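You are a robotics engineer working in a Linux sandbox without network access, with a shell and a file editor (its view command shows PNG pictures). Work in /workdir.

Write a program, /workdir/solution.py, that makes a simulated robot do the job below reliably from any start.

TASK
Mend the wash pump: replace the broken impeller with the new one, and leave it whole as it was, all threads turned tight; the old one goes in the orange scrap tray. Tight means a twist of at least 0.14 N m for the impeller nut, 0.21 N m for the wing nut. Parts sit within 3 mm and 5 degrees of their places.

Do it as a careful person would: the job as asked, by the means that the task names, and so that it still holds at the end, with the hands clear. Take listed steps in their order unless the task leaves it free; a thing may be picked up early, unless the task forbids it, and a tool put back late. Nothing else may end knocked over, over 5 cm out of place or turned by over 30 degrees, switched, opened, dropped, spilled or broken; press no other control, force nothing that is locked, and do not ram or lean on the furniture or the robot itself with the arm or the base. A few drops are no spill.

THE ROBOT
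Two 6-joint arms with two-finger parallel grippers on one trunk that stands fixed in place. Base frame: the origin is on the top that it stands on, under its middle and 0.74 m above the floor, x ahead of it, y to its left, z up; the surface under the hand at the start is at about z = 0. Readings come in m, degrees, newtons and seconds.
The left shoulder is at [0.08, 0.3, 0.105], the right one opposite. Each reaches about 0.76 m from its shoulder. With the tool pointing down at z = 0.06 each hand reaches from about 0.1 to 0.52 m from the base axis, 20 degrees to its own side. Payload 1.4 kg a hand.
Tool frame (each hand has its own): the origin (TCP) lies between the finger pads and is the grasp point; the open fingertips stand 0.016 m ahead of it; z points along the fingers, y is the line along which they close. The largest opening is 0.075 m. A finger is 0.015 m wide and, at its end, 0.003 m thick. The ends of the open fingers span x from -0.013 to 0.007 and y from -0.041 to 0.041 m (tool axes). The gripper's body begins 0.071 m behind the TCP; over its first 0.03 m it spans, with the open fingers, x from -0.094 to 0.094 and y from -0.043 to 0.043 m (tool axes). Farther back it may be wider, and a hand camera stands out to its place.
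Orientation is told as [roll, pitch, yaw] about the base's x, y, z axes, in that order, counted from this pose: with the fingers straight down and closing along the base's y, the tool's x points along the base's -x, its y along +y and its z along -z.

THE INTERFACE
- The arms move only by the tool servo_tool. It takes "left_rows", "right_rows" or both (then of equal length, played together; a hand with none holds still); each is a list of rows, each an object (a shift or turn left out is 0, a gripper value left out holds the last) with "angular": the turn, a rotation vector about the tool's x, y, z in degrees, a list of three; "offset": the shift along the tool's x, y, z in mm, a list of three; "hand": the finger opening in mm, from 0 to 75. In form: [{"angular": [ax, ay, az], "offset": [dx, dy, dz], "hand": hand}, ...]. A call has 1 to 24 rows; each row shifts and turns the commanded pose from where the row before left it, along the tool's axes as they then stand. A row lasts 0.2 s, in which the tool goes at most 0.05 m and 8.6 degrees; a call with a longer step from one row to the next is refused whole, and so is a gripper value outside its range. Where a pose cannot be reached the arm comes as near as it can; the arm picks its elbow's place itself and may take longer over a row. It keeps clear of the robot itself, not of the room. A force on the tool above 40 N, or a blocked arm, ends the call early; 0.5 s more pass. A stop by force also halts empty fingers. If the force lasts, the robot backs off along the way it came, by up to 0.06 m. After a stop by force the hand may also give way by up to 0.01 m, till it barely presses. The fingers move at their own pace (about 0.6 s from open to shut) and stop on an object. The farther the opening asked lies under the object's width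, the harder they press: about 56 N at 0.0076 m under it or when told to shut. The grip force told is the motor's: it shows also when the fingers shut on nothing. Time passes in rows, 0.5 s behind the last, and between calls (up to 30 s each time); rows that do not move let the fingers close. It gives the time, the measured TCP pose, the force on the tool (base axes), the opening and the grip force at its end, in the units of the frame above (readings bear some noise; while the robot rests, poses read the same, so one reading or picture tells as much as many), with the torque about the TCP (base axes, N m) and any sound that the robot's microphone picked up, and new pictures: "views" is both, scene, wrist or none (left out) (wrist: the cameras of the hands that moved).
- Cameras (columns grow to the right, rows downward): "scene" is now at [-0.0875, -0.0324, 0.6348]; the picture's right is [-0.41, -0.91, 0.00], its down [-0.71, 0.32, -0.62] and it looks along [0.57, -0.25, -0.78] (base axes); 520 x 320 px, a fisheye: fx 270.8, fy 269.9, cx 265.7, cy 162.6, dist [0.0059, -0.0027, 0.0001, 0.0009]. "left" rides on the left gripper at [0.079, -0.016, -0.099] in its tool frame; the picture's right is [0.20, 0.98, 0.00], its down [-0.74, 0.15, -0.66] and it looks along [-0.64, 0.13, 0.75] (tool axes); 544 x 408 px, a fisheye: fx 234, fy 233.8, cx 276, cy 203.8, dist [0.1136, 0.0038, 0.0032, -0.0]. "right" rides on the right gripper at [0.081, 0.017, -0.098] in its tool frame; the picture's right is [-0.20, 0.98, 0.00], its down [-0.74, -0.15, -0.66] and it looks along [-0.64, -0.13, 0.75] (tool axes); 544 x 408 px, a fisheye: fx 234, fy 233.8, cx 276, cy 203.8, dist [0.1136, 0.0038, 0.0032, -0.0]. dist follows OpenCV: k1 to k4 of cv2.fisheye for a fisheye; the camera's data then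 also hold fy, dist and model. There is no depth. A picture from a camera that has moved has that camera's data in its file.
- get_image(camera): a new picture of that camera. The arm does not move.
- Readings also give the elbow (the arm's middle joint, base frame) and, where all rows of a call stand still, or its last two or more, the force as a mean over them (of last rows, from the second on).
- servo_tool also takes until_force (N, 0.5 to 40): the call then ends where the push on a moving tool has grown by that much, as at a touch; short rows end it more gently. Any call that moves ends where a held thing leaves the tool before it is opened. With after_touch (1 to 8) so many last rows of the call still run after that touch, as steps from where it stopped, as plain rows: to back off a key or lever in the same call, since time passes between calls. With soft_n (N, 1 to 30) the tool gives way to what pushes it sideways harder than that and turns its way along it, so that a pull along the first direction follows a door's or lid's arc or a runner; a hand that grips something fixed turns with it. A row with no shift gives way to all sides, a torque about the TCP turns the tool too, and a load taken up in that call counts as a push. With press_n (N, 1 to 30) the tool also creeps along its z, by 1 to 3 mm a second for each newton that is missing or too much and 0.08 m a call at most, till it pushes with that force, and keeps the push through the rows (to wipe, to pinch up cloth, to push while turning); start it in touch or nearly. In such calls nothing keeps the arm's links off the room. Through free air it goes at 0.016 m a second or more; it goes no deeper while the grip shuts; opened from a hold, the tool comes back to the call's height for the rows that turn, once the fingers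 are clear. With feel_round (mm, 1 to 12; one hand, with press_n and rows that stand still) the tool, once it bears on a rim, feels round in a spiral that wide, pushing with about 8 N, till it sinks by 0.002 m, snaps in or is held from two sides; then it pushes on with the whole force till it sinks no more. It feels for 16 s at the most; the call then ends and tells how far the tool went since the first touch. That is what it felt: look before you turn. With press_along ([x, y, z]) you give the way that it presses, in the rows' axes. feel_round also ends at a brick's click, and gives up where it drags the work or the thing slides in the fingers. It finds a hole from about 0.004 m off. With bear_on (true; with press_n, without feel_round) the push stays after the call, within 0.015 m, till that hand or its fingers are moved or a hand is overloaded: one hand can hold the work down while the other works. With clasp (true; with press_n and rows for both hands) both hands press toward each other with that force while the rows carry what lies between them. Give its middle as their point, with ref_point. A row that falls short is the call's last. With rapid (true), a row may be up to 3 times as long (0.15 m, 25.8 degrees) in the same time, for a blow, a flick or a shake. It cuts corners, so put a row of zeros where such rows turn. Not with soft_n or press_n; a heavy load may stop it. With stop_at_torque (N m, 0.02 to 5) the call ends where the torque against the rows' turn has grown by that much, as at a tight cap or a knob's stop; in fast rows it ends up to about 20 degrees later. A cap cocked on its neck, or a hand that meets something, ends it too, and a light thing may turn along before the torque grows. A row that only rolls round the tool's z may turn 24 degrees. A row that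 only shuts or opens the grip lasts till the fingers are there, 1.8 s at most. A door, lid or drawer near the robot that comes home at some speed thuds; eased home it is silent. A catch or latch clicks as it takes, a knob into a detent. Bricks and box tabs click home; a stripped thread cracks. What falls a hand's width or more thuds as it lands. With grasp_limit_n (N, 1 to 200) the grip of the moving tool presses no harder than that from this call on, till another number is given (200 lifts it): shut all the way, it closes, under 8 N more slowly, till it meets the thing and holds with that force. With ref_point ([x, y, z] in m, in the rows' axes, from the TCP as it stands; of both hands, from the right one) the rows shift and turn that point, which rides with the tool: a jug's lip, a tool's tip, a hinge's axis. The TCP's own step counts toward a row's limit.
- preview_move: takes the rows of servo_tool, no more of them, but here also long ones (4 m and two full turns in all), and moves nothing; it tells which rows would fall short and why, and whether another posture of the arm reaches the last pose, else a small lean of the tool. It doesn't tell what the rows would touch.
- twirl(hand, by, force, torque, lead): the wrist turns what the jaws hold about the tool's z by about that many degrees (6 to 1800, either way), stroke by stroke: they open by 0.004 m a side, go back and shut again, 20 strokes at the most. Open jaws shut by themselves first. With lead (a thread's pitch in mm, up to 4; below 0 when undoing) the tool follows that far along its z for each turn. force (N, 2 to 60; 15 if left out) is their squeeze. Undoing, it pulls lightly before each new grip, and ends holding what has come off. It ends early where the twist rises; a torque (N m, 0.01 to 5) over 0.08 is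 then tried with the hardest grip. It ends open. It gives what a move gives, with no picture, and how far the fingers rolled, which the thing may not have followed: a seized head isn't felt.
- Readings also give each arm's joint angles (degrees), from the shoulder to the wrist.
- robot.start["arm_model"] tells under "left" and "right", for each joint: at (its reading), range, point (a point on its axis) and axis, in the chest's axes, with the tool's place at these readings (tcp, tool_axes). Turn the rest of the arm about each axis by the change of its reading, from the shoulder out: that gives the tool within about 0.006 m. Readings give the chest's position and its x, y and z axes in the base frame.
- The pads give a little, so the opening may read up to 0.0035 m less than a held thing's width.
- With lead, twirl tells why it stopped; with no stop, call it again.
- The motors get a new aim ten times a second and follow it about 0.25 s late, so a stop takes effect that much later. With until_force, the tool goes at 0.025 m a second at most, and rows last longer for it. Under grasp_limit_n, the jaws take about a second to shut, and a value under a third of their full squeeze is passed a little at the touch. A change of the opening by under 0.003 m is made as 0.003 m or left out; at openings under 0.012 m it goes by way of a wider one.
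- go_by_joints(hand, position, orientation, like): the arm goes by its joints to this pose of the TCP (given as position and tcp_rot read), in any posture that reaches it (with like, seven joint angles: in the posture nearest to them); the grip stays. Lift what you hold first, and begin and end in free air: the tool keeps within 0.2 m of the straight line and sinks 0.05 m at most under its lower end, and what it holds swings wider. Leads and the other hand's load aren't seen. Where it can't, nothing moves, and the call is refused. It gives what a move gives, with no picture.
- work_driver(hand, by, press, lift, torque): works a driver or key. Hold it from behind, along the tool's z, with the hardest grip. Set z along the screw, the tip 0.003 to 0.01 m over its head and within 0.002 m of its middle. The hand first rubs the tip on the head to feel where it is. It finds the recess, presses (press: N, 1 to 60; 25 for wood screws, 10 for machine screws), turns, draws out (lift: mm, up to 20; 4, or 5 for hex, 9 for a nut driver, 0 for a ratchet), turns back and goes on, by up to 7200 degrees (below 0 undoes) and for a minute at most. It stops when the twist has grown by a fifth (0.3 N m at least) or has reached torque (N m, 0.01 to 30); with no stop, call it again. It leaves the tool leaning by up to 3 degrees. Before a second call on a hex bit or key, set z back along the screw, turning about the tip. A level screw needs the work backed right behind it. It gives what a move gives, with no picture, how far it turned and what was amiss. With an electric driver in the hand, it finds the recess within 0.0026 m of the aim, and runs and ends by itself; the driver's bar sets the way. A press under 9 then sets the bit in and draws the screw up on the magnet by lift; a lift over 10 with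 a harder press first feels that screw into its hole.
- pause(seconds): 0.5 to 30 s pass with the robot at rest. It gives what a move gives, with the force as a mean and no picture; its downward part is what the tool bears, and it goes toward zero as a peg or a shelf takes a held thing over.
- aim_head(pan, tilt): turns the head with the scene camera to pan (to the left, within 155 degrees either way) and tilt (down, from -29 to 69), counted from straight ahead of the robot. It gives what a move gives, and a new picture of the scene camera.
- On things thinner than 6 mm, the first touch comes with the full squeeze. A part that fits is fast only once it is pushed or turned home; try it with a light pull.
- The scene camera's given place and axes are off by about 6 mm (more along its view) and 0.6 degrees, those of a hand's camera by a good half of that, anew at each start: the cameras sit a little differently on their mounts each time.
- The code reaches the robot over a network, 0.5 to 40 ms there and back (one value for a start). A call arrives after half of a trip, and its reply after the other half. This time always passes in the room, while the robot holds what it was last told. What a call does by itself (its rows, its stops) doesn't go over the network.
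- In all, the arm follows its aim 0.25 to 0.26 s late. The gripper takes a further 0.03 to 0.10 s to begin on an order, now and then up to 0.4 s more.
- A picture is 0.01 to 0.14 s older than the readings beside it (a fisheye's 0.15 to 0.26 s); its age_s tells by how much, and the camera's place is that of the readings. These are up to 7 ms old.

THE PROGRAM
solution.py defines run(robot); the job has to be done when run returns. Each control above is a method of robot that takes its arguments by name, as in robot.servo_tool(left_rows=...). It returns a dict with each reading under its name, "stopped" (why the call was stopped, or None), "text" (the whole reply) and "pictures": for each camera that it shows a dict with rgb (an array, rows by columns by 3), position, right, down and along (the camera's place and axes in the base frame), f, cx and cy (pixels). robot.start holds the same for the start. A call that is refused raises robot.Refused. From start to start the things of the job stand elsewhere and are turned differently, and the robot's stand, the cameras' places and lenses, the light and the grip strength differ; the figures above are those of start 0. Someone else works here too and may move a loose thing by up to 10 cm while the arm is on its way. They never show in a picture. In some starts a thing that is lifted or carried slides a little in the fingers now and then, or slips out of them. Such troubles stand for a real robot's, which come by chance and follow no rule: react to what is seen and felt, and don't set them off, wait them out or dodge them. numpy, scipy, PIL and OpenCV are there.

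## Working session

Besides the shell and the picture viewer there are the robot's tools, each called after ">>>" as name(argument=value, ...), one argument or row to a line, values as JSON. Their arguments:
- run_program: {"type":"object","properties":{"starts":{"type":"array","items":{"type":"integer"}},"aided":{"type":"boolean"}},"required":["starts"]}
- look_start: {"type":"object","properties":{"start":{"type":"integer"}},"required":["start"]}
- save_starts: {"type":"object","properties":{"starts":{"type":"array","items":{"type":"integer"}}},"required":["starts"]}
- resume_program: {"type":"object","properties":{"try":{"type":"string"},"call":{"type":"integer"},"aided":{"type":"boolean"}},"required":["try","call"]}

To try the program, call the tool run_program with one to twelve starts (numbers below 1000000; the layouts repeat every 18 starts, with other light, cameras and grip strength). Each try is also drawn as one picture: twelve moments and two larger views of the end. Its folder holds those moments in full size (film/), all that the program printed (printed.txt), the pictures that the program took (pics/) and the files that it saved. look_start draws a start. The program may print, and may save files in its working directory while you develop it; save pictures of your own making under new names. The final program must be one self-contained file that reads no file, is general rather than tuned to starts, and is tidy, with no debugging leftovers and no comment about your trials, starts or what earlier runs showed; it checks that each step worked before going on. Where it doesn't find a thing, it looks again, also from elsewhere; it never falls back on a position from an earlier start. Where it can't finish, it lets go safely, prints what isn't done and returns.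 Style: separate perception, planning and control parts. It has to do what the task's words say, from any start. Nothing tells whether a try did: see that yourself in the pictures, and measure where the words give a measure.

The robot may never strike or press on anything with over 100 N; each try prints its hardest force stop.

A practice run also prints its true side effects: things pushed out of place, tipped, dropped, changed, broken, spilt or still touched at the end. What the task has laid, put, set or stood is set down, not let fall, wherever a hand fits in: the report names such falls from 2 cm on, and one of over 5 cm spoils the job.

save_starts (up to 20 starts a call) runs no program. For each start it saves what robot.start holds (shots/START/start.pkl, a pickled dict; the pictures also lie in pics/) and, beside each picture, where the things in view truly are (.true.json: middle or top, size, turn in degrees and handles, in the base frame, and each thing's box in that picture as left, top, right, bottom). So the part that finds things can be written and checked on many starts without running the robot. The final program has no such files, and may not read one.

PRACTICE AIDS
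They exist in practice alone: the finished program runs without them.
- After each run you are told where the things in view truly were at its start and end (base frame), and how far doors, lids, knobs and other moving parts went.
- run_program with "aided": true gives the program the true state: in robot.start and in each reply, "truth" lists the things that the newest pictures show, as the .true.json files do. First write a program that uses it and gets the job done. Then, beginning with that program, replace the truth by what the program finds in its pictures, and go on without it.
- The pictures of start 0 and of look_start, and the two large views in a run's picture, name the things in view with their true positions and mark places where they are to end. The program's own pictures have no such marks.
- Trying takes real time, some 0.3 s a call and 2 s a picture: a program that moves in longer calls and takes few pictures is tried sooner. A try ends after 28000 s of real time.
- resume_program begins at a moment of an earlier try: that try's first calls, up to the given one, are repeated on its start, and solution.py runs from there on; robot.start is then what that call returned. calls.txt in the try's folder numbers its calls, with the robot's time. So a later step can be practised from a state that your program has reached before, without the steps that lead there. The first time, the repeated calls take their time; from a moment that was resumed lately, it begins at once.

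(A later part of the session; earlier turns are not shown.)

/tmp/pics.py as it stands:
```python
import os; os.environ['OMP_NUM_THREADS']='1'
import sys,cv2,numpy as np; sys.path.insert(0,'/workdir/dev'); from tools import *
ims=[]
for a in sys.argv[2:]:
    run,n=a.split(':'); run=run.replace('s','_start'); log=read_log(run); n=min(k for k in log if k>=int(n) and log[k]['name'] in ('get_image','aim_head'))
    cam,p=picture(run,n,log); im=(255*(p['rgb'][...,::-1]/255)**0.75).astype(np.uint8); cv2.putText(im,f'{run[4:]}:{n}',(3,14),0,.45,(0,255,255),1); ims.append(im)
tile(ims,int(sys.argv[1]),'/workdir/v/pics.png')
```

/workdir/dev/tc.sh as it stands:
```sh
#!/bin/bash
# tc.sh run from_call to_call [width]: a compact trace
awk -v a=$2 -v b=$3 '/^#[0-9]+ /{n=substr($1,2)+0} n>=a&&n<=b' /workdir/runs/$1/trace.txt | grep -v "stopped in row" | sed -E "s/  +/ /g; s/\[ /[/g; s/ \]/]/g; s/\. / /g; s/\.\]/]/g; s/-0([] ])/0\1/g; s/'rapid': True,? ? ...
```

```bash
cd /workdir; for s in 0 5 4 13; do echo "######## $s"; grep -E "INJECTED|TROUBLE|RESULT|salvage|search@" runs/029_start$s/trace.txt | sed -E "s/  +/ /g; s/<run_path>.Trouble: //" | awk '/search@.* NO /{n++; next} {if(n){print "   (" n " NO)"; n=0}; print}' | cut -c1-200 | head -90; done > /tmp/o.txt; head -95 /tmp/o.txt
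```

```text
######## 0
 search@5 motor ok [0.61, 0.61] at [260. -96.7 8. ] yaw 121.5 tilt 0.0 5.1s | true [ 260. -100. 8.] yaw -90.0 tilt 0
 search@5 scrap tray ok [0.65, 0.63, 0.55] at [ 232.9 -384.2 7.7] yaw 81.0 tilt 2.3 3.8s | true [ 229. -386. 8.] yaw 171.0 tilt 0
 search@5 new impeller ok [0.8] at [ 226.9 -262.2 7.7] yaw -0.0 tilt 2.0 1.3s | true [ 222. -261. 8.] yaw 57.0 tilt 0
!!!!!! INJECTED DROP wing nut [ 376.3 -243.9 177.5]
!!!!!! TROUBLE the wing nut has slipped out of the fingers
 search@129 wing nut ok [0.73] [] [] at [ 377.4 -249.3 8. ] yaw 162.3 tilt 1.7 15.4s | true [ 379. -253. 8.] yaw -18.0 tilt 0
 search@132 wing nut ok [0.87] [] [] at [ 377.3 -249.4 8. ] yaw 161.1 tilt 0.7 2.9s | true [ 379. -253. 8.] yaw -18.0 tilt 0
RESULT wing nut ok calls 126-153
!!!!!! INJECTED DROP wing nut [275.9 -92.6 183.5]
!!!!!! TROUBLE the wing nut has slipped out of the fingers
 search@172 wing nut ok [] [0.65] [] [] [] [] at [ 227.9 -145.5 111.4] yaw 93.1 tilt 8.3 26.5s | true [ 226. -149. 110.] yaw -90.0 tilt 0 offseat [-94. -49. 0.]
   (2 NO)
 search@181 wing nut ok TOPPLED [] [] [0.61, 0.59] [0.6] [0.59, 0.57] [] at [ 224.9 -249.3 15.3] yaw 179.6 tilt 92.2 25.5s | true [ 226. -149. 110.] yaw -90.0 tilt 0
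   (5 NO)
 search@199 wing nut ok [] [0.68] [] [] [] [] at [ 225.8 -145.7 111.2] yaw 88.2 tilt 2.6 26.7s | true [ 226. -149. 110.] yaw -90.0 tilt 0 offseat [-94. -49. 0.]
 search@202 wing nut ok [] [0.69] [] [] [] [] at [ 225.7 -145.9 110.6] yaw 89.0 tilt 1.1 10.4s | true [ 226. -149. 110.] yaw -90.0 tilt 0 offseat [-94. -49. 0.]
 salvage wing nut: right yaw -211 (part 89) lean -0 after 1 1.2s
!!!!!! TROUBLE the wing nut has slipped out of the fingers
 search@218 wing nut ok [] [0.7] [] [] [] [] at [ 225.5 -146.1 110.4] yaw 100.5 tilt 2.2 27.2s | true [ 226. -149. 110.] yaw -78.0 tilt 0 offseat [-94. -49. 0.]
 search@221 wing nut ok [] [0.68] [] [] [] [] at [ 225. -146.5 111.8] yaw 101.1 tilt 1.1 11.4s | true [ 226. -149. 110.] yaw -78.0 tilt 0 offseat [-94. -49. 0.]
 salvage wing nut: right yaw -229 (part 101) lean -0 after 1 1.3s
!!!!!! TROUBLE the wing nut is stuck
 salvage wing nut: right yaw -229 (part 101) lean -0 after 2 1.3s
 salvage wing nut: right yaw -9 (part 111) lean 0 after 1 1.1s
!!!!!! TROUBLE the wing nut is stuck
 salvage wing nut: right yaw -219 (part 111) lean -0 after 1 1.2s
!!!!!! TROUBLE the wing nut is stuck
RESULT wing nut FAILED calls 169-269
!!!!!! TROUBLE the fingers have caught on the wing nut
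!!!!!! TROUBLE the fingers do not get hold of the wing nut
   (1 NO)
 search@304 wing nut ok TOPPLED [] [] [] [] [0.6, 0.57] [] at [ 223.8 -234.8 16.2] yaw -39.2 tilt 86.7 27.8s | true [ 224. -149. 110.] yaw 92.0 tilt 0
   (7 NO)
 search@325 wing nut ok [] [0.74] [] [] [] [] at [ 293.6 -104.1 110.5] yaw 120.7 tilt 0.3 23.4s | true [ 292. -107. 110.] yaw 121.0 tilt 0 offseat [ 67.41 -56.15 0. ]
 search@328 wing nut ok [] [0.68] [] [] [] [] at [ 293.8 -104.3 109.4] yaw 119.4 tilt 2.7 10.1s | true [ 292. -107. 110.] yaw 121.0 tilt 0 offseat [ 67.41 -56.15 0. ]
 salvage wing nut: right yaw -1 (part 119) lean -10 after 5 1.0s
 search@348 wing nut ok [0.74] [] [] at [ 382.4 -250.3 7.5] yaw 168.6 tilt 0.6 14.1s | true [ 383. -253. 8.] yaw 168.0 tilt 0
 search@351 wing nut ok [0.8] [] [] at [ 382.5 -249.4 7.6] yaw -12.4 tilt 0.2 2.5s | true [ 383. -253. 8.] yaw 168.0 tilt 0
!!!!!! INJECTED DROP wing nut [ 344. -219.6 159.9]
!!!!!! TROUBLE the wing nut has slipped out of the fingers
 search@389 wing nut ok [0.78] [] [] [] [] [] at [ 350.1 -223.5 8.5] yaw 54.0 tilt 1.2 23.2s | true [ 350. -225. 8.] yaw -124.0 tilt 0
 search@392 wing nut ok [0.72] [] [] at [ 350.2 -222.7 7.3] yaw 51.5 tilt 1.7 2.3s | true [ 350. -225. 8.] yaw -124.0 tilt 0
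RESULT wing nut ok calls 386-411
!!!!!! INJECTED DROP wing nut [ 252.2 -161.9 156.8]
!!!!!! TROUBLE the wing nut has slipped out of the fingers
   (1 NO)
 search@432 wing nut ok TOPPLED [] [] [0.58] [] [] [] at [ 206.9 -234.8 15. ] yaw 9.6 tilt 89.7 24.5s | true [ 264. -169. 74.] yaw -49.0 tilt 0
   (1 NO)
 search@435 wing nut ok TOPPLED [] [] [0.6] at [ 215.1 -236.8 16.2] yaw -19.3 tilt 92.0 3.3s | true [ 264. -169. 74.] yaw -49.0 tilt 0
 salvage wing nut: right yaw -49 (part -19) lean 26 after 64 1.2s
   (1 NO)
!!!!!! TROUBLE the wing nut is not where it was
   (1 NO)
 search@446 wing nut ok TOPPLED [] [] [0.6] [] [0.58] [] at [ 202.5 -267.7 15.4] yaw 94.3 tilt 87.9 25.6s | true [ 264. -169. 74.] yaw -49.0 tilt 0
   (2 NO)
 search@455 wing nut ok [] [0.73] [] [] [0.58] [0.59] at [ 264.5 -165.2 74.8] yaw 130.3 tilt 2.1 25.2s | true [ 264. -169. 74.] yaw -49.0 tilt 0 offseat [ 39.41 -118.15 -36. ]
 search@458 wing nut ok [] [0.76] [] [] [] [] at [ 265.2 -164.9 73.5] yaw 129.8 tilt 1.2 10.8s | true [ 264. -169. 74.] yaw -49.0 tilt 0 offseat [ 39.41 -118.15 -36. ]
 salvage wing nut: None 1.2s
!!!!!! TROUBLE neither hand can take the wing nut and bring it on
 search@462 wing nut ok [] [0.6] [] [] [] [] at [ 253. -169.3 93.8] yaw 142.1 tilt 13.5 27.5s | true [ 264. -169. 74.] yaw -49.0 tilt 0 offseat [ 39.41 -118.15 -36. ]
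 search@465 wing nut ok [] [0.79] [] [] [] [] at [ 265.2 -165.3 74.3] yaw 128.8 tilt 2.2 10.2s | true [ 264. -169. 74.] yaw -49.0 tilt 0 offseat [ 39.41 -118.15 -36. ]
 salvage wing nut: None 1.3s
!!!!!! TROUBLE neither hand can take the wing nut and bring it on
 search@469 wing nut ok [] [0.7] [] [] [] [] at [ 264.5 -165.4 75.1] yaw 129.1 tilt 1.5 27.3s | true [ 264. -169. 74.] yaw -49.0 tilt 0 offseat [ 39.41 -118.15 -36. ]
 search@472 wing nut ok [] [0.75] [] [] [] [] at [ 265.4 -164.7 72.8] yaw 129.8 tilt 1.1 11.2s | true [ 264. -169. 74.] yaw -49.0 tilt 0 offseat [ 39.41 -118.15 -36. ]
 salvage wing nut: None 1.3s
!!!!!! TROUBLE neither hand can take the wing nut and bring it on
RESULT wing nut FAILED calls 426-473
!!!!!! INJECTED DROP wing nut [ 319.4 -108.1 179.3]
!!!!!! TROUBLE the wing nut has slipped out of the fingers
 search@551 wing nut ok [0.75] [0.81] [] [] [] [] at [ 265.2 -165.4 77.2] yaw 129.2 tilt 5.9 25.7s | true [ 264. -169. 74.] yaw -49.0 tilt 0 offseat [ 40.62 -19.75 -36. ]
 search@554 wing nut ok [] [0.76] [] [] [] [] at [ 264.7 -165.3 73.4] yaw 129.5 tilt 1.4 10.5s | true [ 264. -169. 74.] yaw -49.0 tilt 0 offseat [ 40.62 -19.75 -36. ]
 salvage wing nut: None 1.2s
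!!!!!! TROUBLE neither hand can take the wing nut and bring it on
 search@558 wing nut ok [] [0.7, 0.7] [] [] [] [] at [ 264.3 -165.5 74.4] yaw 129.7 tilt 1.3 25.8s | true [ 264. -169. 74.] yaw -49.0 tilt 0 offseat [ 40.62 -19.75 -36. ]
   (2 NO)
 search@567 wing nut ok TOPPLED [] [] [0.58] [] [0.6] [] at [ 238.2 -238.7 15. ] yaw -70.2 tilt 88.6 25.3s | true [ 264. -169. 74.] yaw -49.0 tilt 0
 search@570 wing nut ok [] [0.67] [] [] [] [] at [ 263.5 -167.5 75.9] yaw 126.5 tilt 3.3 9.4s | true [ 264. -169. 74.] yaw -49.0 tilt 0 offseat [ 40.62 -19.75 -36. ]
 search@573 wing nut ok [] [0.75] [] [] [] [] at [ 263.9 -165.2 74.3] yaw 129.9 tilt 1.7 11.5s | true [ 264. -169. 74.] yaw -49.0 tilt 0 offseat [ 40.62 -19.75 -36. ]
 search@576 wing nut ok [0.65] [0.79] [] [] [] [] at [ 264.6 -166.1 76. ] yaw 129.3 tilt 1.7 24.1s | true [ 264. -169. 74.] yaw -49.0 tilt 0 offseat [ 40.62 -19.75 -36. ]
 search@579 wing nut ok [] [0.76] [] [] [] [] at [ 264.8 -164.8 72.6] yaw 129.8 tilt 1.3 10.7s | true [ 264. -169. 74.] yaw -49.0 tilt 0 offseat [ 40.62 -19.75 -36. ]
 salvage wing nut: None 1.2s
!!!!!! TROUBLE neither hand can take the wing nut and bring it on
 search@583 wing nut ok [] [0.74, 0.73] [] [] [] [] at [ 264.3 -165.2 74.4] yaw 129.4 tilt 1.4 24.9s | true [ 264. -169. 74.] yaw -49.0 tilt 0 offseat [ 40.62 -19.75 -36. ]
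 search@586 wing nut ok [] [0.75] [] [] [] [] at [ 264.8 -164.7 73.2] yaw 129.0 tilt 1.6 10.0s | true [ 264. -169. 74.] yaw -49.0 tilt 0 offseat [ 40.62 -19.75 -36. ]
 salvage wing nut: None 1.2s
!!!!!! TROUBLE neither hand can take the wing nut and bring it on
 search@590 wing nut ok [] [0.72] [] [] [0.57] [] at [ 264.2 -165.6 74.9] yaw 128.7 tilt 1.8 24.2s | true [ 264. -169. 74.] yaw -49.0 tilt 0 offseat [ 40.62 -19.75 -36. ]
 search@593 wing nut ok [] [0.76] [] [] [] [] at [ 264.6 -164.8 73.1] yaw 130.0 tilt 0.8 9.5s | true [ 264. -169. 74.] yaw -49.0 tilt 0 offseat [ 40.62 -19.75 -36. ]
 salvage wing nut: None 1.1s
######## 5
 search@5 motor ok [0.63] at [269.3 56.1 8. ] yaw 0.5 tilt 0.0 5.4s 
 search@5 scrap tray ok [0.61, 0.55, 0.51] at [ 261.8 -255.1 7.6] yaw 0.7 tilt 2.4 2.9s | true [ 250. -260. 8.] yaw -90.0 tilt 0
 search@5 new impeller ok [0.81, 0.81] at [ 268.4 -138.1 8.1] yaw -0.1 tilt 2.9 1.3s | true [ 254. -142. 8.] yaw -99.0 tilt 0
```

```bash
cd /workdir; sed -n '96,400p' /tmp/o.txt | grep -v -E "search@5 " | sed -E 's/\[\] //g; s/ [0-9.]+s \|/ |/; s/ offseat.*//' | cut -c1-170
```

```text
!!!!!! INJECTED DROP wing nut [321.9 83.9 173.6]
!!!!!! TROUBLE the wing nut has slipped out of the fingers
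 search@125 wing nut ok TOPPLED [0.7] [0.65] at [380.7 152.4 14.4] yaw 110.7 tilt 85.9 | true [388. 156. 3.] yaw -64.0 tilt 90
 search@128 wing nut ok TOPPLED [0.66] [0.63] at [380.5 151.1 15.6] yaw 114.0 tilt 88.0 | true [388. 156. 3.] yaw -64.0 tilt 90
 salvage wing nut: left yaw 24 (part 114) lean 10 after 40 1.2s
!!!!!! TROUBLE the wing nut has slipped out of the fingers
 search@143 wing nut ok TOPPLED [0.59] [0.58] [0.6] at [389.6 140.2 16.3] yaw 108.2 tilt 89.6 | true [397. 145. 3.] yaw -68.0 tilt 90
 search@146 wing nut ok TOPPLED [0.62] at [390.8 141.2 16.7] yaw 110.1 tilt 88.4 | true [397. 145. 3.] yaw -68.0 tilt 90
 salvage wing nut: left yaw -130 (part 110) lean -10 after 49 1.2s
   (2 NO)
 search@174 wing nut ok TOPPLED [0.65] [0.66] at [389.1 196.2 15.6] yaw -58.2 tilt 92.0 | true [377. 192. 3.] yaw 128.0 tilt 90
   (5 NO)
 search@192 wing nut ok TOPPLED [0.58] [0.58] at [216.2 35.8 99.2] yaw -51.9 tilt 88.5 | true [226. 1. 110.] yaw -90.0 tilt 0
   (10 NO)
!!!!!! TROUBLE the wing nut cannot be found
   (4 NO)
 search@248 wing nut ok TOPPLED [0.57] at [ 232.1 -125.9 16.3] yaw 35.7 tilt 89.5 | true [226. 1. 110.] yaw -90.0 tilt 0
   (12 NO)
!!!!!! TROUBLE the wing nut cannot be found
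 search@300 wing nut ok TOPPLED [0.61] at [ 242.5 -126.2 18.8] yaw -0.8 tilt 95.1 | true [226. 1. 110.] yaw -90.0 tilt 0
 search@303 wing nut ok TOPPLED [0.58] at [ 233.1 -147.2 14.6] yaw 73.7 tilt 87.2 | true [226. 1. 110.] yaw -90.0 tilt 0
   (1 NO)
 search@309 wing nut ok TOPPLED [0.57] at [ 235. -140.5 17.1] yaw 48.7 tilt 90.0 | true [226. 1. 110.] yaw -90.0 tilt 0
   (7 NO)
 search@335 wing nut ok TOPPLED [0.63, 0.58] at [223.8 21.2 78.8] yaw -47.2 tilt 73.9 | true [226. 1. 110.] yaw -90.0 tilt 0
   (3 NO)
 search@349 wing nut ok TOPPLED [0.64] at [ 215.3 -553.8 8.2] yaw 109.5 tilt 87.0 | true [226. 1. 110.] yaw -90.0 tilt 0
   (7 NO)
!!!!!! TROUBLE the wing nut cannot be found
RESULT wing nut FAILED calls 122-373
!!!!!! TROUBLE the place for the wing nut is not free
!!!!!! INJECTED DROP wing nut [378.6 248.1 177.2]
!!!!!! TROUBLE the wing nut has slipped out of the fingers
   (10 NO)
 search@480 wing nut ok TOPPLED [0.57] at [ 231.1 -126.1 17.2] yaw 35.8 tilt 90.5 | true [226. 1. 110.] yaw -90.0 tilt 0
   (6 NO)
!!!!!! TROUBLE the wing nut cannot be found
 search@502 wing nut ok TOPPLED [0.59] at [ 233.4 -143.9 17.1] yaw 54.7 tilt 90.0 | true [226. 1. 110.] yaw -90.0 tilt 0
   (2 NO)
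 search@511 wing nut ok TOPPLED [0.58] at [ 242.9 -123.5 17.8] yaw -5.9 tilt 93.7 | true [226. 1. 110.] yaw -90.0 tilt 0
######## 4
!!!!!! INJECTED DROP wing nut [ 347. -110.7 178.9]
!!!!!! TROUBLE the wing nut has slipped out of the fingers
 search@130 wing nut ok [0.79] at [ 347. -116.6 8.5] yaw 68.5 tilt 1.0 | true [ 347. -117. 8.] yaw 68.0 tilt 0
 search@133 wing nut ok [0.74] at [ 346.7 -116.8 7.5] yaw 66.7 tilt 3.7 | true [ 347. -117. 8.] yaw 68.0 tilt 0
RESULT wing nut ok calls 127-158
!!!!!! INJECTED DROP wing nut [327.8 28.2 179.7]
!!!!!! TROUBLE the wing nut has slipped out of the fingers
 search@177 wing nut ok TOPPLED [0.77] [0.74] at [326.5 67.2 15.5] yaw 28.3 tilt 88.2 | true [331. 60. 3.] yaw -149.0 tilt 90
   (1 NO)
 search@183 wing nut ok TOPPLED [0.67] [0.59] at [325.9 67.3 14.6] yaw 29.6 tilt 87.5 | true [331. 60. 3.] yaw -149.0 tilt 90
 salvage wing nut: left yaw 60 (part 30) lean 18 after 77 1.2s
!!!!!! TROUBLE there is no clear way for the left arm
 search@205 wing nut ok TOPPLED [0.75] [0.77] at [350.2 162.5 15.2] yaw 43.1 tilt 88.3 | true [357. 155. 3.] yaw -136.0 tilt 90
 search@208 wing nut ok TOPPLED [0.78] [0.78] at [349.1 163.3 17.1] yaw 44.3 tilt 89.7 | true [357. 155. 3.] yaw -136.0 tilt 90
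 salvage wing nut: left yaw -46 (part 44) lean 18 after 34 1.4s
!!!!!! TROUBLE the fingers have missed the wing nut
 search@221 wing nut ok [0.8] at [345.1 166.3 7.9] yaw 130.7 tilt 1.2 | true [345. 166. 8.] yaw -49.0 tilt 0
 search@224 wing nut ok [0.81] at [345. 166.7 8.5] yaw 130.5 tilt 0.6 | true [345. 166. 8.] yaw -49.0 tilt 0
RESULT wing nut ok calls 174-245
!!!!!! INJECTED DROP wing nut [307.7 144.9 179.1]
!!!!!! TROUBLE the wing nut has slipped out of the fingers
 search@317 wing nut ok [0.73] at [314.2 156.6 7.3] yaw -3.9 tilt 0.3 | true [315. 157. 8.] yaw -3.0 tilt 0
 search@320 wing nut ok [0.73] at [315.2 158. 7.2] yaw -1.4 tilt 1.1 | true [315. 157. 8.] yaw -3.0 tilt 0
RESULT wing nut ok calls 314-340
!!!!!! INJECTED DROP wing nut [367. 217. 176.6]
!!!!!! TROUBLE the wing nut has slipped out of the fingers
 search@359 wing nut ok [0.73] at [368.1 214.9 7.8] yaw 4.1 tilt 1.6 | true [369. 215. 8.] yaw 7.0 tilt 0
 search@362 wing nut ok [0.71] at [368.6 215.7 7.6] yaw 6.9 tilt 0.8 | true [369. 215. 8.] yaw 7.0 tilt 0
RESULT wing nut ok calls 356-383
!!!!!! INJECTED DROP wing nut [ 328.4 -135.6 179. ]
!!!!!! TROUBLE the wing nut has slipped out of the fingers
 search@462 wing nut ok [0.7] at [ 330.8 -140.3 7.9] yaw 31.1 tilt 0.9 | true [ 332. -141. 8.] yaw 33.0 tilt 0
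 search@465 wing nut ok [0.68] at [ 331.5 -139.7 7.2] yaw 32.9 tilt 0.4 | true [ 332. -141. 8.] yaw 33.0 tilt 0
RESULT wing nut ok calls 459-487
!!!!!! INJECTED DROP wing nut [256.8 -57.8 181.2]
!!!!!! TROUBLE the wing nut has slipped out of the fingers
 search@505 wing nut ok TOPPLED [0.77] [0.73] [0.59] at [ 314.7 -143.1 17.8] yaw -40.3 tilt 94.8 | true [ 308. -152. 3.] yaw -40.0 tilt 90
 search@508 wing nut ok TOPPLED [0.63] [0.68] at [ 314.5 -143.7 15.1] yaw -39.2 tilt 90.5 | true [ 308. -152. 3.] yaw -40.0 tilt 90
 salvage wing nut: right yaw 51 (part -39) lean -26 after 26 1.1s
 search@527 wing nut ok [0.75] at [ 365.9 -165.9 7.9] yaw 33.9 tilt 0.9 | true [ 365. -166. 8.] yaw -145.0 tilt 0
 search@530 wing nut ok [0.72] at [ 365.5 -165.4 7.7] yaw 35.0 tilt 0.5 | true [ 365. -166. 8.] yaw -145.0 tilt 0
RESULT wing nut ok calls 502-552
!!!!!! INJECTED DROP impeller nut [ 372.6 -197.4 152.2]
!!!!!! TROUBLE the impeller nut has slipped out of the fingers
   (2 NO)
 search@678 impeller nut ok [0.62] at [ 379.9 -200.9 4.6] yaw 26.9 tilt 10.5 | true [ 380. -205. 8.] yaw -80.0 tilt 0
 search@681 impeller nut ok [0.63] at [ 380.8 -205.5 5.1] yaw 27.1 tilt 5.9 | true [ 380. -205. 8.] yaw -80.0 tilt 0
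RESULT impeller nut ok calls 669-701
!!!!!! INJECTED DROP impeller nut [330.3 -99. 152.6]
!!!!!! TROUBLE the impeller nut has slipped out of the fingers
 search@718 impeller nut ok [0.66] [0.63, 0.58] at [ 333.6 -112.9 5.7] yaw 85.5 tilt 2.5 | true [ 332. -113. 8.] yaw -28.0 tilt 0
 search@721 impeller nut ok [0.59] at [ 333. -113.5 8.2] yaw 93.5 tilt 2.7 | true [ 332. -113. 8.] yaw -28.0 tilt 0
!!!!!! TROUBLE something is in the way of the impeller nut
RESULT impeller nut ok calls 715-747
!!!!!! INJECTED DROP impeller nut [312.5 -51.4 153.2]
!!!!!! TROUBLE the impeller nut has slipped out of the fingers
 search@766 impeller nut ok TOPPLED [0.62] at [314.3 -76.2 19.7] yaw 24.6 tilt 91.4 | true [317. -82. 4.] yaw 32.0 tilt 86
 search@769 impeller nut ok TOPPLED [0.62] at [320.7 -87.1 16.9] yaw -158.6 tilt 79.3 | true [317. -82. 4.] yaw 32.0 tilt 86
 salvage impeller nut: right yaw -39 (part -159) lean 10 after 56 1.2s
!!!!!! TROUBLE there is no clear way for the right arm
 salvage impeller nut: right yaw -39 (part -159) lean 10 after 56 1.2s
!!!!!! TROUBLE there is no clear way for the right arm
 salvage impeller nut: right yaw -39 (part -159) lean 10 after 56 1.3s
!!!!!! TROUBLE there is no clear way for the right arm
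 salvage impeller nut: right yaw -39 (part -159) lean 10 after 56 1.1s
!!!!!! TROUBLE there is no clear way for the right arm
RESULT impeller nut FAILED calls 763-773
######## 13
!!!!!! INJECTED DROP wing nut [321.2 -56.8 179.6]
!!!!!! TROUBLE the wing nut has slipped out of the fingers
 search@131 wing nut ok TOPPLED [0.59] [0.72] at [ 377.3 -127. 17.4] yaw 1.9 tilt 87.7 | true [ 376. -139. 3.] yaw -179.0 tilt 90
 search@134 wing nut ok TOPPLED [0.77] [0.74] at [ 377.1 -127. 16.7] yaw 2.4 tilt 93.2 | true [ 376. -139. 3.] yaw -179.0 tilt 90
 salvage wing nut: right yaw -268 (part 2) lean -34 after 21 1.2s
 search@153 wing nut ok [0.71] at [ 386.1 -196.7 8.2] yaw 12.7 tilt 2.5 | true [ 385. -200. 8.] yaw 13.0 tilt 0
 search@156 wing nut ok [0.74] at [ 387.9 -195.8 6.9] yaw 14.2 tilt 1.1 | true [ 385. -200. 8.] yaw 13.0 tilt 0
RESULT wing nut ok calls 128-176
!!!!!! INJECTED DROP wing nut [329. -71.1 176.6]
!!!!!! TROUBLE the wing nut has slipped out of the fingers
 search@195 wing nut ok TOPPLED [0.79] at [346.8 -71.4 16.3] yaw 68.5 tilt 88.8 | true [354. -77. 3.] yaw 69.0 tilt 90
 search@198 wing nut ok TOPPLED [0.82] [0.83] at [346.2 -71.8 17.7] yaw 70.0 tilt 87.9 | true [354. -77. 3.] yaw 69.0 tilt 90
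 salvage wing nut: right yaw -20 (part 70) lean 26 after 24 1.3s
 search@218 wing nut ok [0.78] at [ 381.4 -199.7 8.5] yaw 88.8 tilt 0.7 | true [ 380. -203. 8.] yaw -92.0 tilt 0
 search@221 wing nut ok [0.76] at [ 381.5 -199.8 9.6] yaw 88.0 tilt 0.5 | true [ 380. -203. 8.] yaw -92.0 tilt 0
RESULT wing nut ok calls 192-243
!!!!!! INJECTED DROP wing nut [219.9 3.1 151.7]
!!!!!! TROUBLE the wing nut has slipped out of the fingers
 search@325 wing nut ok TOPPLED [0.72] at [198.5 52.4 16.8] yaw -172.8 tilt 92.8 | true [195. 61. 3.] yaw 6.0 tilt 90
 search@328 wing nut ok TOPPLED [0.64, 0.6] [0.7] [0.62, 0.59, 0.58] at [198.7 51.2 16.4] yaw -172.5 tilt 93.3 | true [195. 61. 3.] yaw 6.0 tilt 90
 salvage wing nut: left yaw -83 (part -173) lean -34 after 21 1.3s
!!!!!! TROUBLE the fingers have missed the wing nut
   (1 NO)
 search@349 wing nut ok TOPPLED [0.61] at [ 210.5 -115.1 94.1] yaw -38.5 tilt 74.0 | true [226. -99. 110.] yaw -90.0 tilt 0
   (1 NO)
 search@364 wing nut ok TOPPLED [0.61] at [ 211.1 -116. 93.6] yaw -38.2 tilt 74.3 | true [226. -99. 110.] yaw -90.0 tilt 0
 search@369 wing nut ok TOPPLED [0.68] [0.6, 0.57] [0.61] [0.57] at [204.6 44.4 16.7] yaw -123.2 tilt 98.9 | true [193. 52. 3.] yaw 47.0 tilt 90
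 search@375 wing nut ok TOPPLED [0.76] [0.62] [0.75] at [202.3 44.3 16.6] yaw -132.7 tilt 92.0 | true [193. 52. 3.] yaw 47.0 tilt 90
 salvage wing nut: left yaw -43 (part -133) lean -34 after 20 1.4s
 salvage wing nut: left yaw -44 (part -134) lean -34 after 20 1.3s
 search@398 wing nut ok [0.83] at [364.5 129.9 8.4] yaw -9.4 tilt 0.4 | true [365. 131. 8.] yaw 171.0 tilt 0
 search@401 wing nut ok [0.77] at [366.4 130.9 8.2] yaw -8.3 tilt 1.0 | true [365. 131. 8.] yaw 171.0 tilt 0
RESULT wing nut ok calls 319-423
!!!!!! INJECTED DROP wing nut [279.3 44.1 177.9]
!!!!!! TROUBLE the wing nut has slipped out of the fingers
 search@441 wing nut ok [0.8] at [292.7 45.7 8. ] yaw 31.7 tilt 0.3 | true [292. 47. 8.] yaw -148.0 tilt 0
 search@444 wing nut ok [0.81] at [292.4 46.5 8.2] yaw 32.3 tilt 1.2 | true [292. 47. 8.] yaw -148.0 tilt 0
 salvage wing nut: left yaw 62 (part 32) lean 26 after 4 1.1s
 search@464 wing nut ok [0.8] at [365.9 125.4 8.5] yaw 40.8 tilt 0.3 | true [366. 127. 8.] yaw -139.0 tilt 0
 search@467 wing nut ok [0.79] at [367.6 126.9 8. ] yaw 40.7 tilt 0.9 | true [366. 127. 8.] yaw -139.0 tilt 0
RESULT wing nut ok calls 438-489
!!!!!! INJECTED DROP wing nut [ 305. -178. 180.9]
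!!!!!! TROUBLE the wing nut has slipped out of the fingers
 search@569 wing nut ok [0.78] at [ 313.4 -188.4 8.8] yaw 64.3 tilt 0.9 | true [ 312. -187. 8.] yaw 65.0 tilt 0
 search@572 wing nut ok [0.75] at [ 315. -188.5 6.8] yaw 63.4 tilt 3.9 | true [ 312. -187. 8.] yaw 65.0 tilt 0
RESULT wing nut ok calls 566-593
!!!!!! INJECTED DROP wing nut [ 363.5 -236.1 177.8]
!!!!!! TROUBLE the wing nut has slipped out of the fingers
 search@611 wing nut ok TOPPLED [0.64] at [ 463.5 -237.8 7.9] yaw 147.9 tilt 89.4 | true [ 470. -228. -5.] yaw -30.0 tilt 90
 search@614 wing nut ok TOPPLED [0.66] [0.63] at [ 466.5 -237. 6.6] yaw 149.6 tilt 87.1 | true [ 470. -228. -5.] yaw -30.0 tilt 90
 salvage wing nut: right yaw -0 (part 150) lean -26 after 81 1.3s
 search@634 wing nut ok TOPPLED [0.76] [0.76] at [ 385.1 -268.4 17.1] yaw -171.6 tilt 91.9 | true [ 382. -257. 3.] yaw 6.0 tilt 90
 search@637 wing nut ok TOPPLED [0.66] at [ 384.5 -267.2 15.3] yaw -172.2 tilt 85.7 | true [ 382. -257. 3.] yaw 6.0 tilt 90
 salvage wing nut: right yaw -82 (part -172) lean -26 after 22 1.4s
!!!!!! TROUBLE the wing nut has slipped out of the fingers
 search@652 wing nut ok TOPPLED [0.58] at [ 385.2 -271.1 16.2] yaw -137.8 tilt 95.3 | true [ 376. -263. 3.] yaw 41.0 tilt 90
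 search@655 wing nut ok TOPPLED [0.68] at [ 384.6 -270.6 17.2] yaw -138.4 tilt 92.4 | true [ 376. -263. 3.] yaw 41.0 tilt 90
 salvage wing nut: right yaw -48 (part -138) lean -26 after 28 1.3s
!!!!!! TROUBLE the wing nut has slipped out of the fingers
 search@674 wing nut ok TOPPLED [0.62] [0.62] at [ 375. -271.8 15.4] yaw -95.9 tilt 92.2 | true [ 363. -271. 3.] yaw 83.0 tilt 90
 search@677 wing nut ok TOPPLED [0.67] [0.69] at [ 375.2 -273.9 17.4] yaw -99.6 tilt 95.3 | true [ 363. -271. 3.] yaw 83.0 tilt 90
 salvage wing nut: right yaw -10 (part -100) lean -34 after 23 1.1s
 salvage wing nut: right yaw -7 (part -97) lean -34 after 21 1.4s
!!!!!! TROUBLE the wing nut has slipped out of the fingers
 search@700 wing nut ok [0.77] at [ 379.5 -253.9 9.4] yaw 78.0 tilt 1.4 | true [ 379. -254. 8.] yaw -102.0 tilt 0
 search@703 wing nut ok [0.79] at [ 380.1 -253.6 8.7] yaw 78.4 tilt 0.2 | true [ 379. -254. 8.] yaw -102.0 tilt 0
RESULT wing nut ok calls 608-725
!!!!!! INJECTED DROP impeller nut [ 331.9 -145.1 153.2]
!!!!!! TROUBLE the impeller nut has slipped out of the fingers
 search@845 impeller nut ok [0.63] at [ 343.1 -161.7 6.8] yaw 116.7 tilt 1.4 | true [ 341. -161. 8.] yaw 12.0 tilt 0
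 search@848 impeller nut ok [0.64] at [ 346.1 -157. 5.8] yaw 110.0 tilt 17.4 | true [ 341. -161. 8.] yaw 12.0 tilt 0
RESULT impeller nut ok calls 842-870
!!!!!! INJECTED DROP impeller nut [253.5 -47.6 150.1]
!!!!!! TROUBLE the impeller nut has slipped out of the fingers
 search@890 impeller nut ok TOPPLED [0.61, 0.6] at [ 263.2 -102.6 84.3] yaw 3.9 tilt 89.3 | true [ 262. -108. 70.] yaw -170.0 tilt 86
 search@893 impeller nut ok TOPPLED [0.57] at [235.8 -49.1 101.3] yaw 29.2 tilt 98.7 | true [ 262. -108. 70.] yaw -170.0 tilt 86
 search@902 impeller nut ok TOPPLED [0.62] at [ 263.4 -116.4 89.6] yaw -168.8 tilt 85.6 | true [ 262. -108. 70.] yaw -170.0 tilt 86
 search@905 impeller nut ok TOPPLED [0.65] at [ 264.7 -116.3 84.8] yaw -167.6 tilt 89.7 | true [ 262. -108. 70.] yaw -170.0 tilt 86
 search@908 impeller nut ok TOPPLED [0.6] at [ 264. -114.7 81.7] yaw -168.8 tilt 81.5 | true [ 262. -108. 70.] yaw -170.0 tilt 86
 search@911 impeller nut ok TOPPLED [0.58] [0.73] at [233.8 -56.4 102.6] yaw 34.8 tilt 87.8 | true [ 262. -108. 70.] yaw -170.0 tilt 86
 search@917 impeller nut ok TOPPLED [0.64, 0.63] at [ 264.1 -115.9 84.2] yaw -168.5 tilt 84.6 | true [ 262. -108. 70.] yaw -170.0 tilt 86
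```

```bash
cd /workdir; dev/tc.sh 029_start5 146 182 200 | cut -c1-200; python3 /tmp/pics.py 3 029s5:128 029s5:146 029s5:168 029s5:174 029s5:177 029s5:180
```

```text
#148 l 22r [42.0] p[406.7 150.4 62.2] yaw -129.6 lean 9.8 lag[-0.7 -1.4 -0.6] F[-1.5 0.5 -0.6] T[0.01 -0.03 0.02] o 42.1 g 0
 see@149 wing nut ok 0.50 n94 d[0 0.5 -0.2 0.7 0 1] /0.51 at [390.6 141 17.1] yaw 110.1 tilt 89.1 | true [397 145 3] yaw -68.0 tilt 90
#150 l 8r {UF: 15} p[405.2 149.6 28.9] yaw -129.8 lean 10.1 lag[0.6 -0.8 -0.5] F[0.2 0.2 0.6] T[-0.03 -0.01 0.01] o 42.1 g 0
 see@151 wing nut ok 0.53 n93 d[-0.5 0 0.4 0.1 0.2 0] /0.55 at [390.8 140.9 17] yaw 110.3 tilt 89.1 | true [397 145 3] yaw -68.0 tilt 90
#152 l 4r {UF: 8} p[406.7 149.3 26] yaw -129.5 lean 10.1 lag[-0.7 -0.6 -0.7] trim[1.4 -0.2 0 0 0.1 0.1] F[-1.6 1.5 -0.4] T[0.04 0.01 -0.02] o 42.1 g 0
#153 l 3r {UF: 8} p[407 148.4 25.3] yaw -129.6 lean 10.1 lag[-1 0.3 0] trim[0.7 -0.9 -0.7 0 0.1 0.2] F[0.4 0.4 1] T[0.01 -0.02 -0.03] o 42.1 g 0
#154 l 3r {UF: 8} p[406.1 148.7 24.7] yaw -129.6 lean 10.0 lag[-0.1 0 0.6] trim[-0.3 -0.6 -0.8 0 0.1 0.4] F[3.1 -0.7 2.6] T[0.02 0.06 0.02] o 42.1 g 0
#155 l 4r [0.0]{grasp_limit_n: 16} p[406.3 148.5 24.6] yaw -129.3 lean 9.8 lag[-0.3 0.2 0.7] trim[-0.3 -0.6 -0.8 0 0.1 0.4] F[0 0.7 1.6] T[-0.01 -0.02 0.01] o 30.2 g 12
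#156 l 5r {UF: 8} p[405.5 148.7 32.1] yaw -129.3 lean 10.1 lag[0.6 -0.1 3.2] trim[-0.3 -0.6 -0.8 0 0.1 0.4] F[0.3 0 -1.1] T[0 0 -0.04] o 30.2 g 12
#157 l 4r {UF: 15} p[406.1 148.9 46.2] yaw -129.3 lean 10.1 lag[0.1 -0.3 4.1] trim[-0.3 -0.6 -0.8 0 0.1 0.4] F[0.5 0.2 -1.4] T[0.04 0.01 0.01] o 30.2 g 12
 see@158 wing nut ok 0.55 n78 d[0 -0.7 0 1.1 1.8 -0.1] /0.63 at [389.5 140.7 38.3] yaw 112.1 tilt 89.8 inhand [-10.9 -5.2 10.2] | true [395 146 23] yaw -67.0 tilt 90
#162 l 50r p[378.9 202.8 54.7] yaw 72.3 lean 37.5 lag[0.2 -0.6 0.8] F[-0.4 -0.1 1] T[0.02 -0.01 -0.03] o 30.2 g 12
#163 l 7r {UF: 8} p[379.4 203.1 33.7] yaw 72.3 lean 37.5 lag[-0.5 -0.8 -0.3] F[0.1 0.1 0.8] T[0.01 -0.01 -0.05] o 30.2 g 12
#164 l 3r [42.0]{grasp_limit_n: 200} p[379.2 203.1 33.1] yaw 72.3 lean 37.8 lag[-0.3 -0.8 0.3] F[-1.6 -0.6 0.6] T[0.02 0.01 0] o 42.1 g 0
#165 l 8r {UF: 15} p[380.1 203.1 70.7] yaw 72.4 lean 37.8 lag[-1.1 -0.8 2.8] F[-0.3 0.1 -0.9] T[0.03 0 -0.01] o 42.1 g 0
#167 l 16r [75.0] p[370.9 201.8 128.3] yaw -16.9 lean 0.2 lag[-0.4 1.1 1.7] F[0.3 -0.2 -0.4] T[0.01 0.02 0] o 74.9 g 0
 search@168 wing nut NO TOPPLED [] [] [] at [380 200 8] yaw 72.7 tilt 0.0 14.4s 
#170 l 12r [75.0] p[370.6 202.3 129.3] yaw -86.9 lean 0.2 lag[-0.2 0.7 0.7] F[1.6 -0.6 0.8] T[0.01 -0.03 0.04] o 74.9 g 0
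 search@171 wing nut NO TOPPLED [] [] [] at [380 200 8] yaw 72.7 tilt 0.0 13.9s 
#173 l 22r [75.0] p[370 203 129.9] yaw 52.5 lean 0.1 lag[0.5 0 0.1] F[0.4 -0.2 0.2] T[0.01 0.03 0.03] o 74.9 g 0
 search@174 wing nut ok TOPPLED [] [0.65] [0.66] at [389.1 196.2 15.6] yaw -58.2 tilt 92.0 14.6s | true [377 192 3] yaw 128.0 tilt 90
#176 l 7r [75.0] p[379.2 198.2 100.6] yaw 18.0 lean 0.3 lag[0.4 1 -0.6] F[-2.5 0.8 -1] T[0 -0.02 0.03] o 74.9 g 0
 search@177 wing nut NO TOPPLED [] [] [] at [389.1 196.2 15.6] yaw -58.2 tilt 92.0 3.0s 
#179 l 12r [75.0] p[378.8 198.8 99.5] yaw -52.2 lean 0.0 lag[0.8 0.3 0.5] F[0.1 0.2 -0.5] T[0 -0.02 0.04] o 74.9 g 0
 search@180 wing nut NO TOPPLED [] [] [] at [389.1 196.2 15.6] yaw -58.2 tilt 92.0 2.6s 
#182 l 11r [75.0] p[339.4 271.7 130.1] yaw -6.2 lean 0.0 lag[0.6 -0.7 -0.1] F[1.8 -0.4 0.3] T[0 -0.01 -0.03] o 74.9 g 0
 search@183 wing nut NO TOPPLED [] [] [] at [389.1 196.2 15.6] yaw -58.2 tilt 92.0 15.7s 
```

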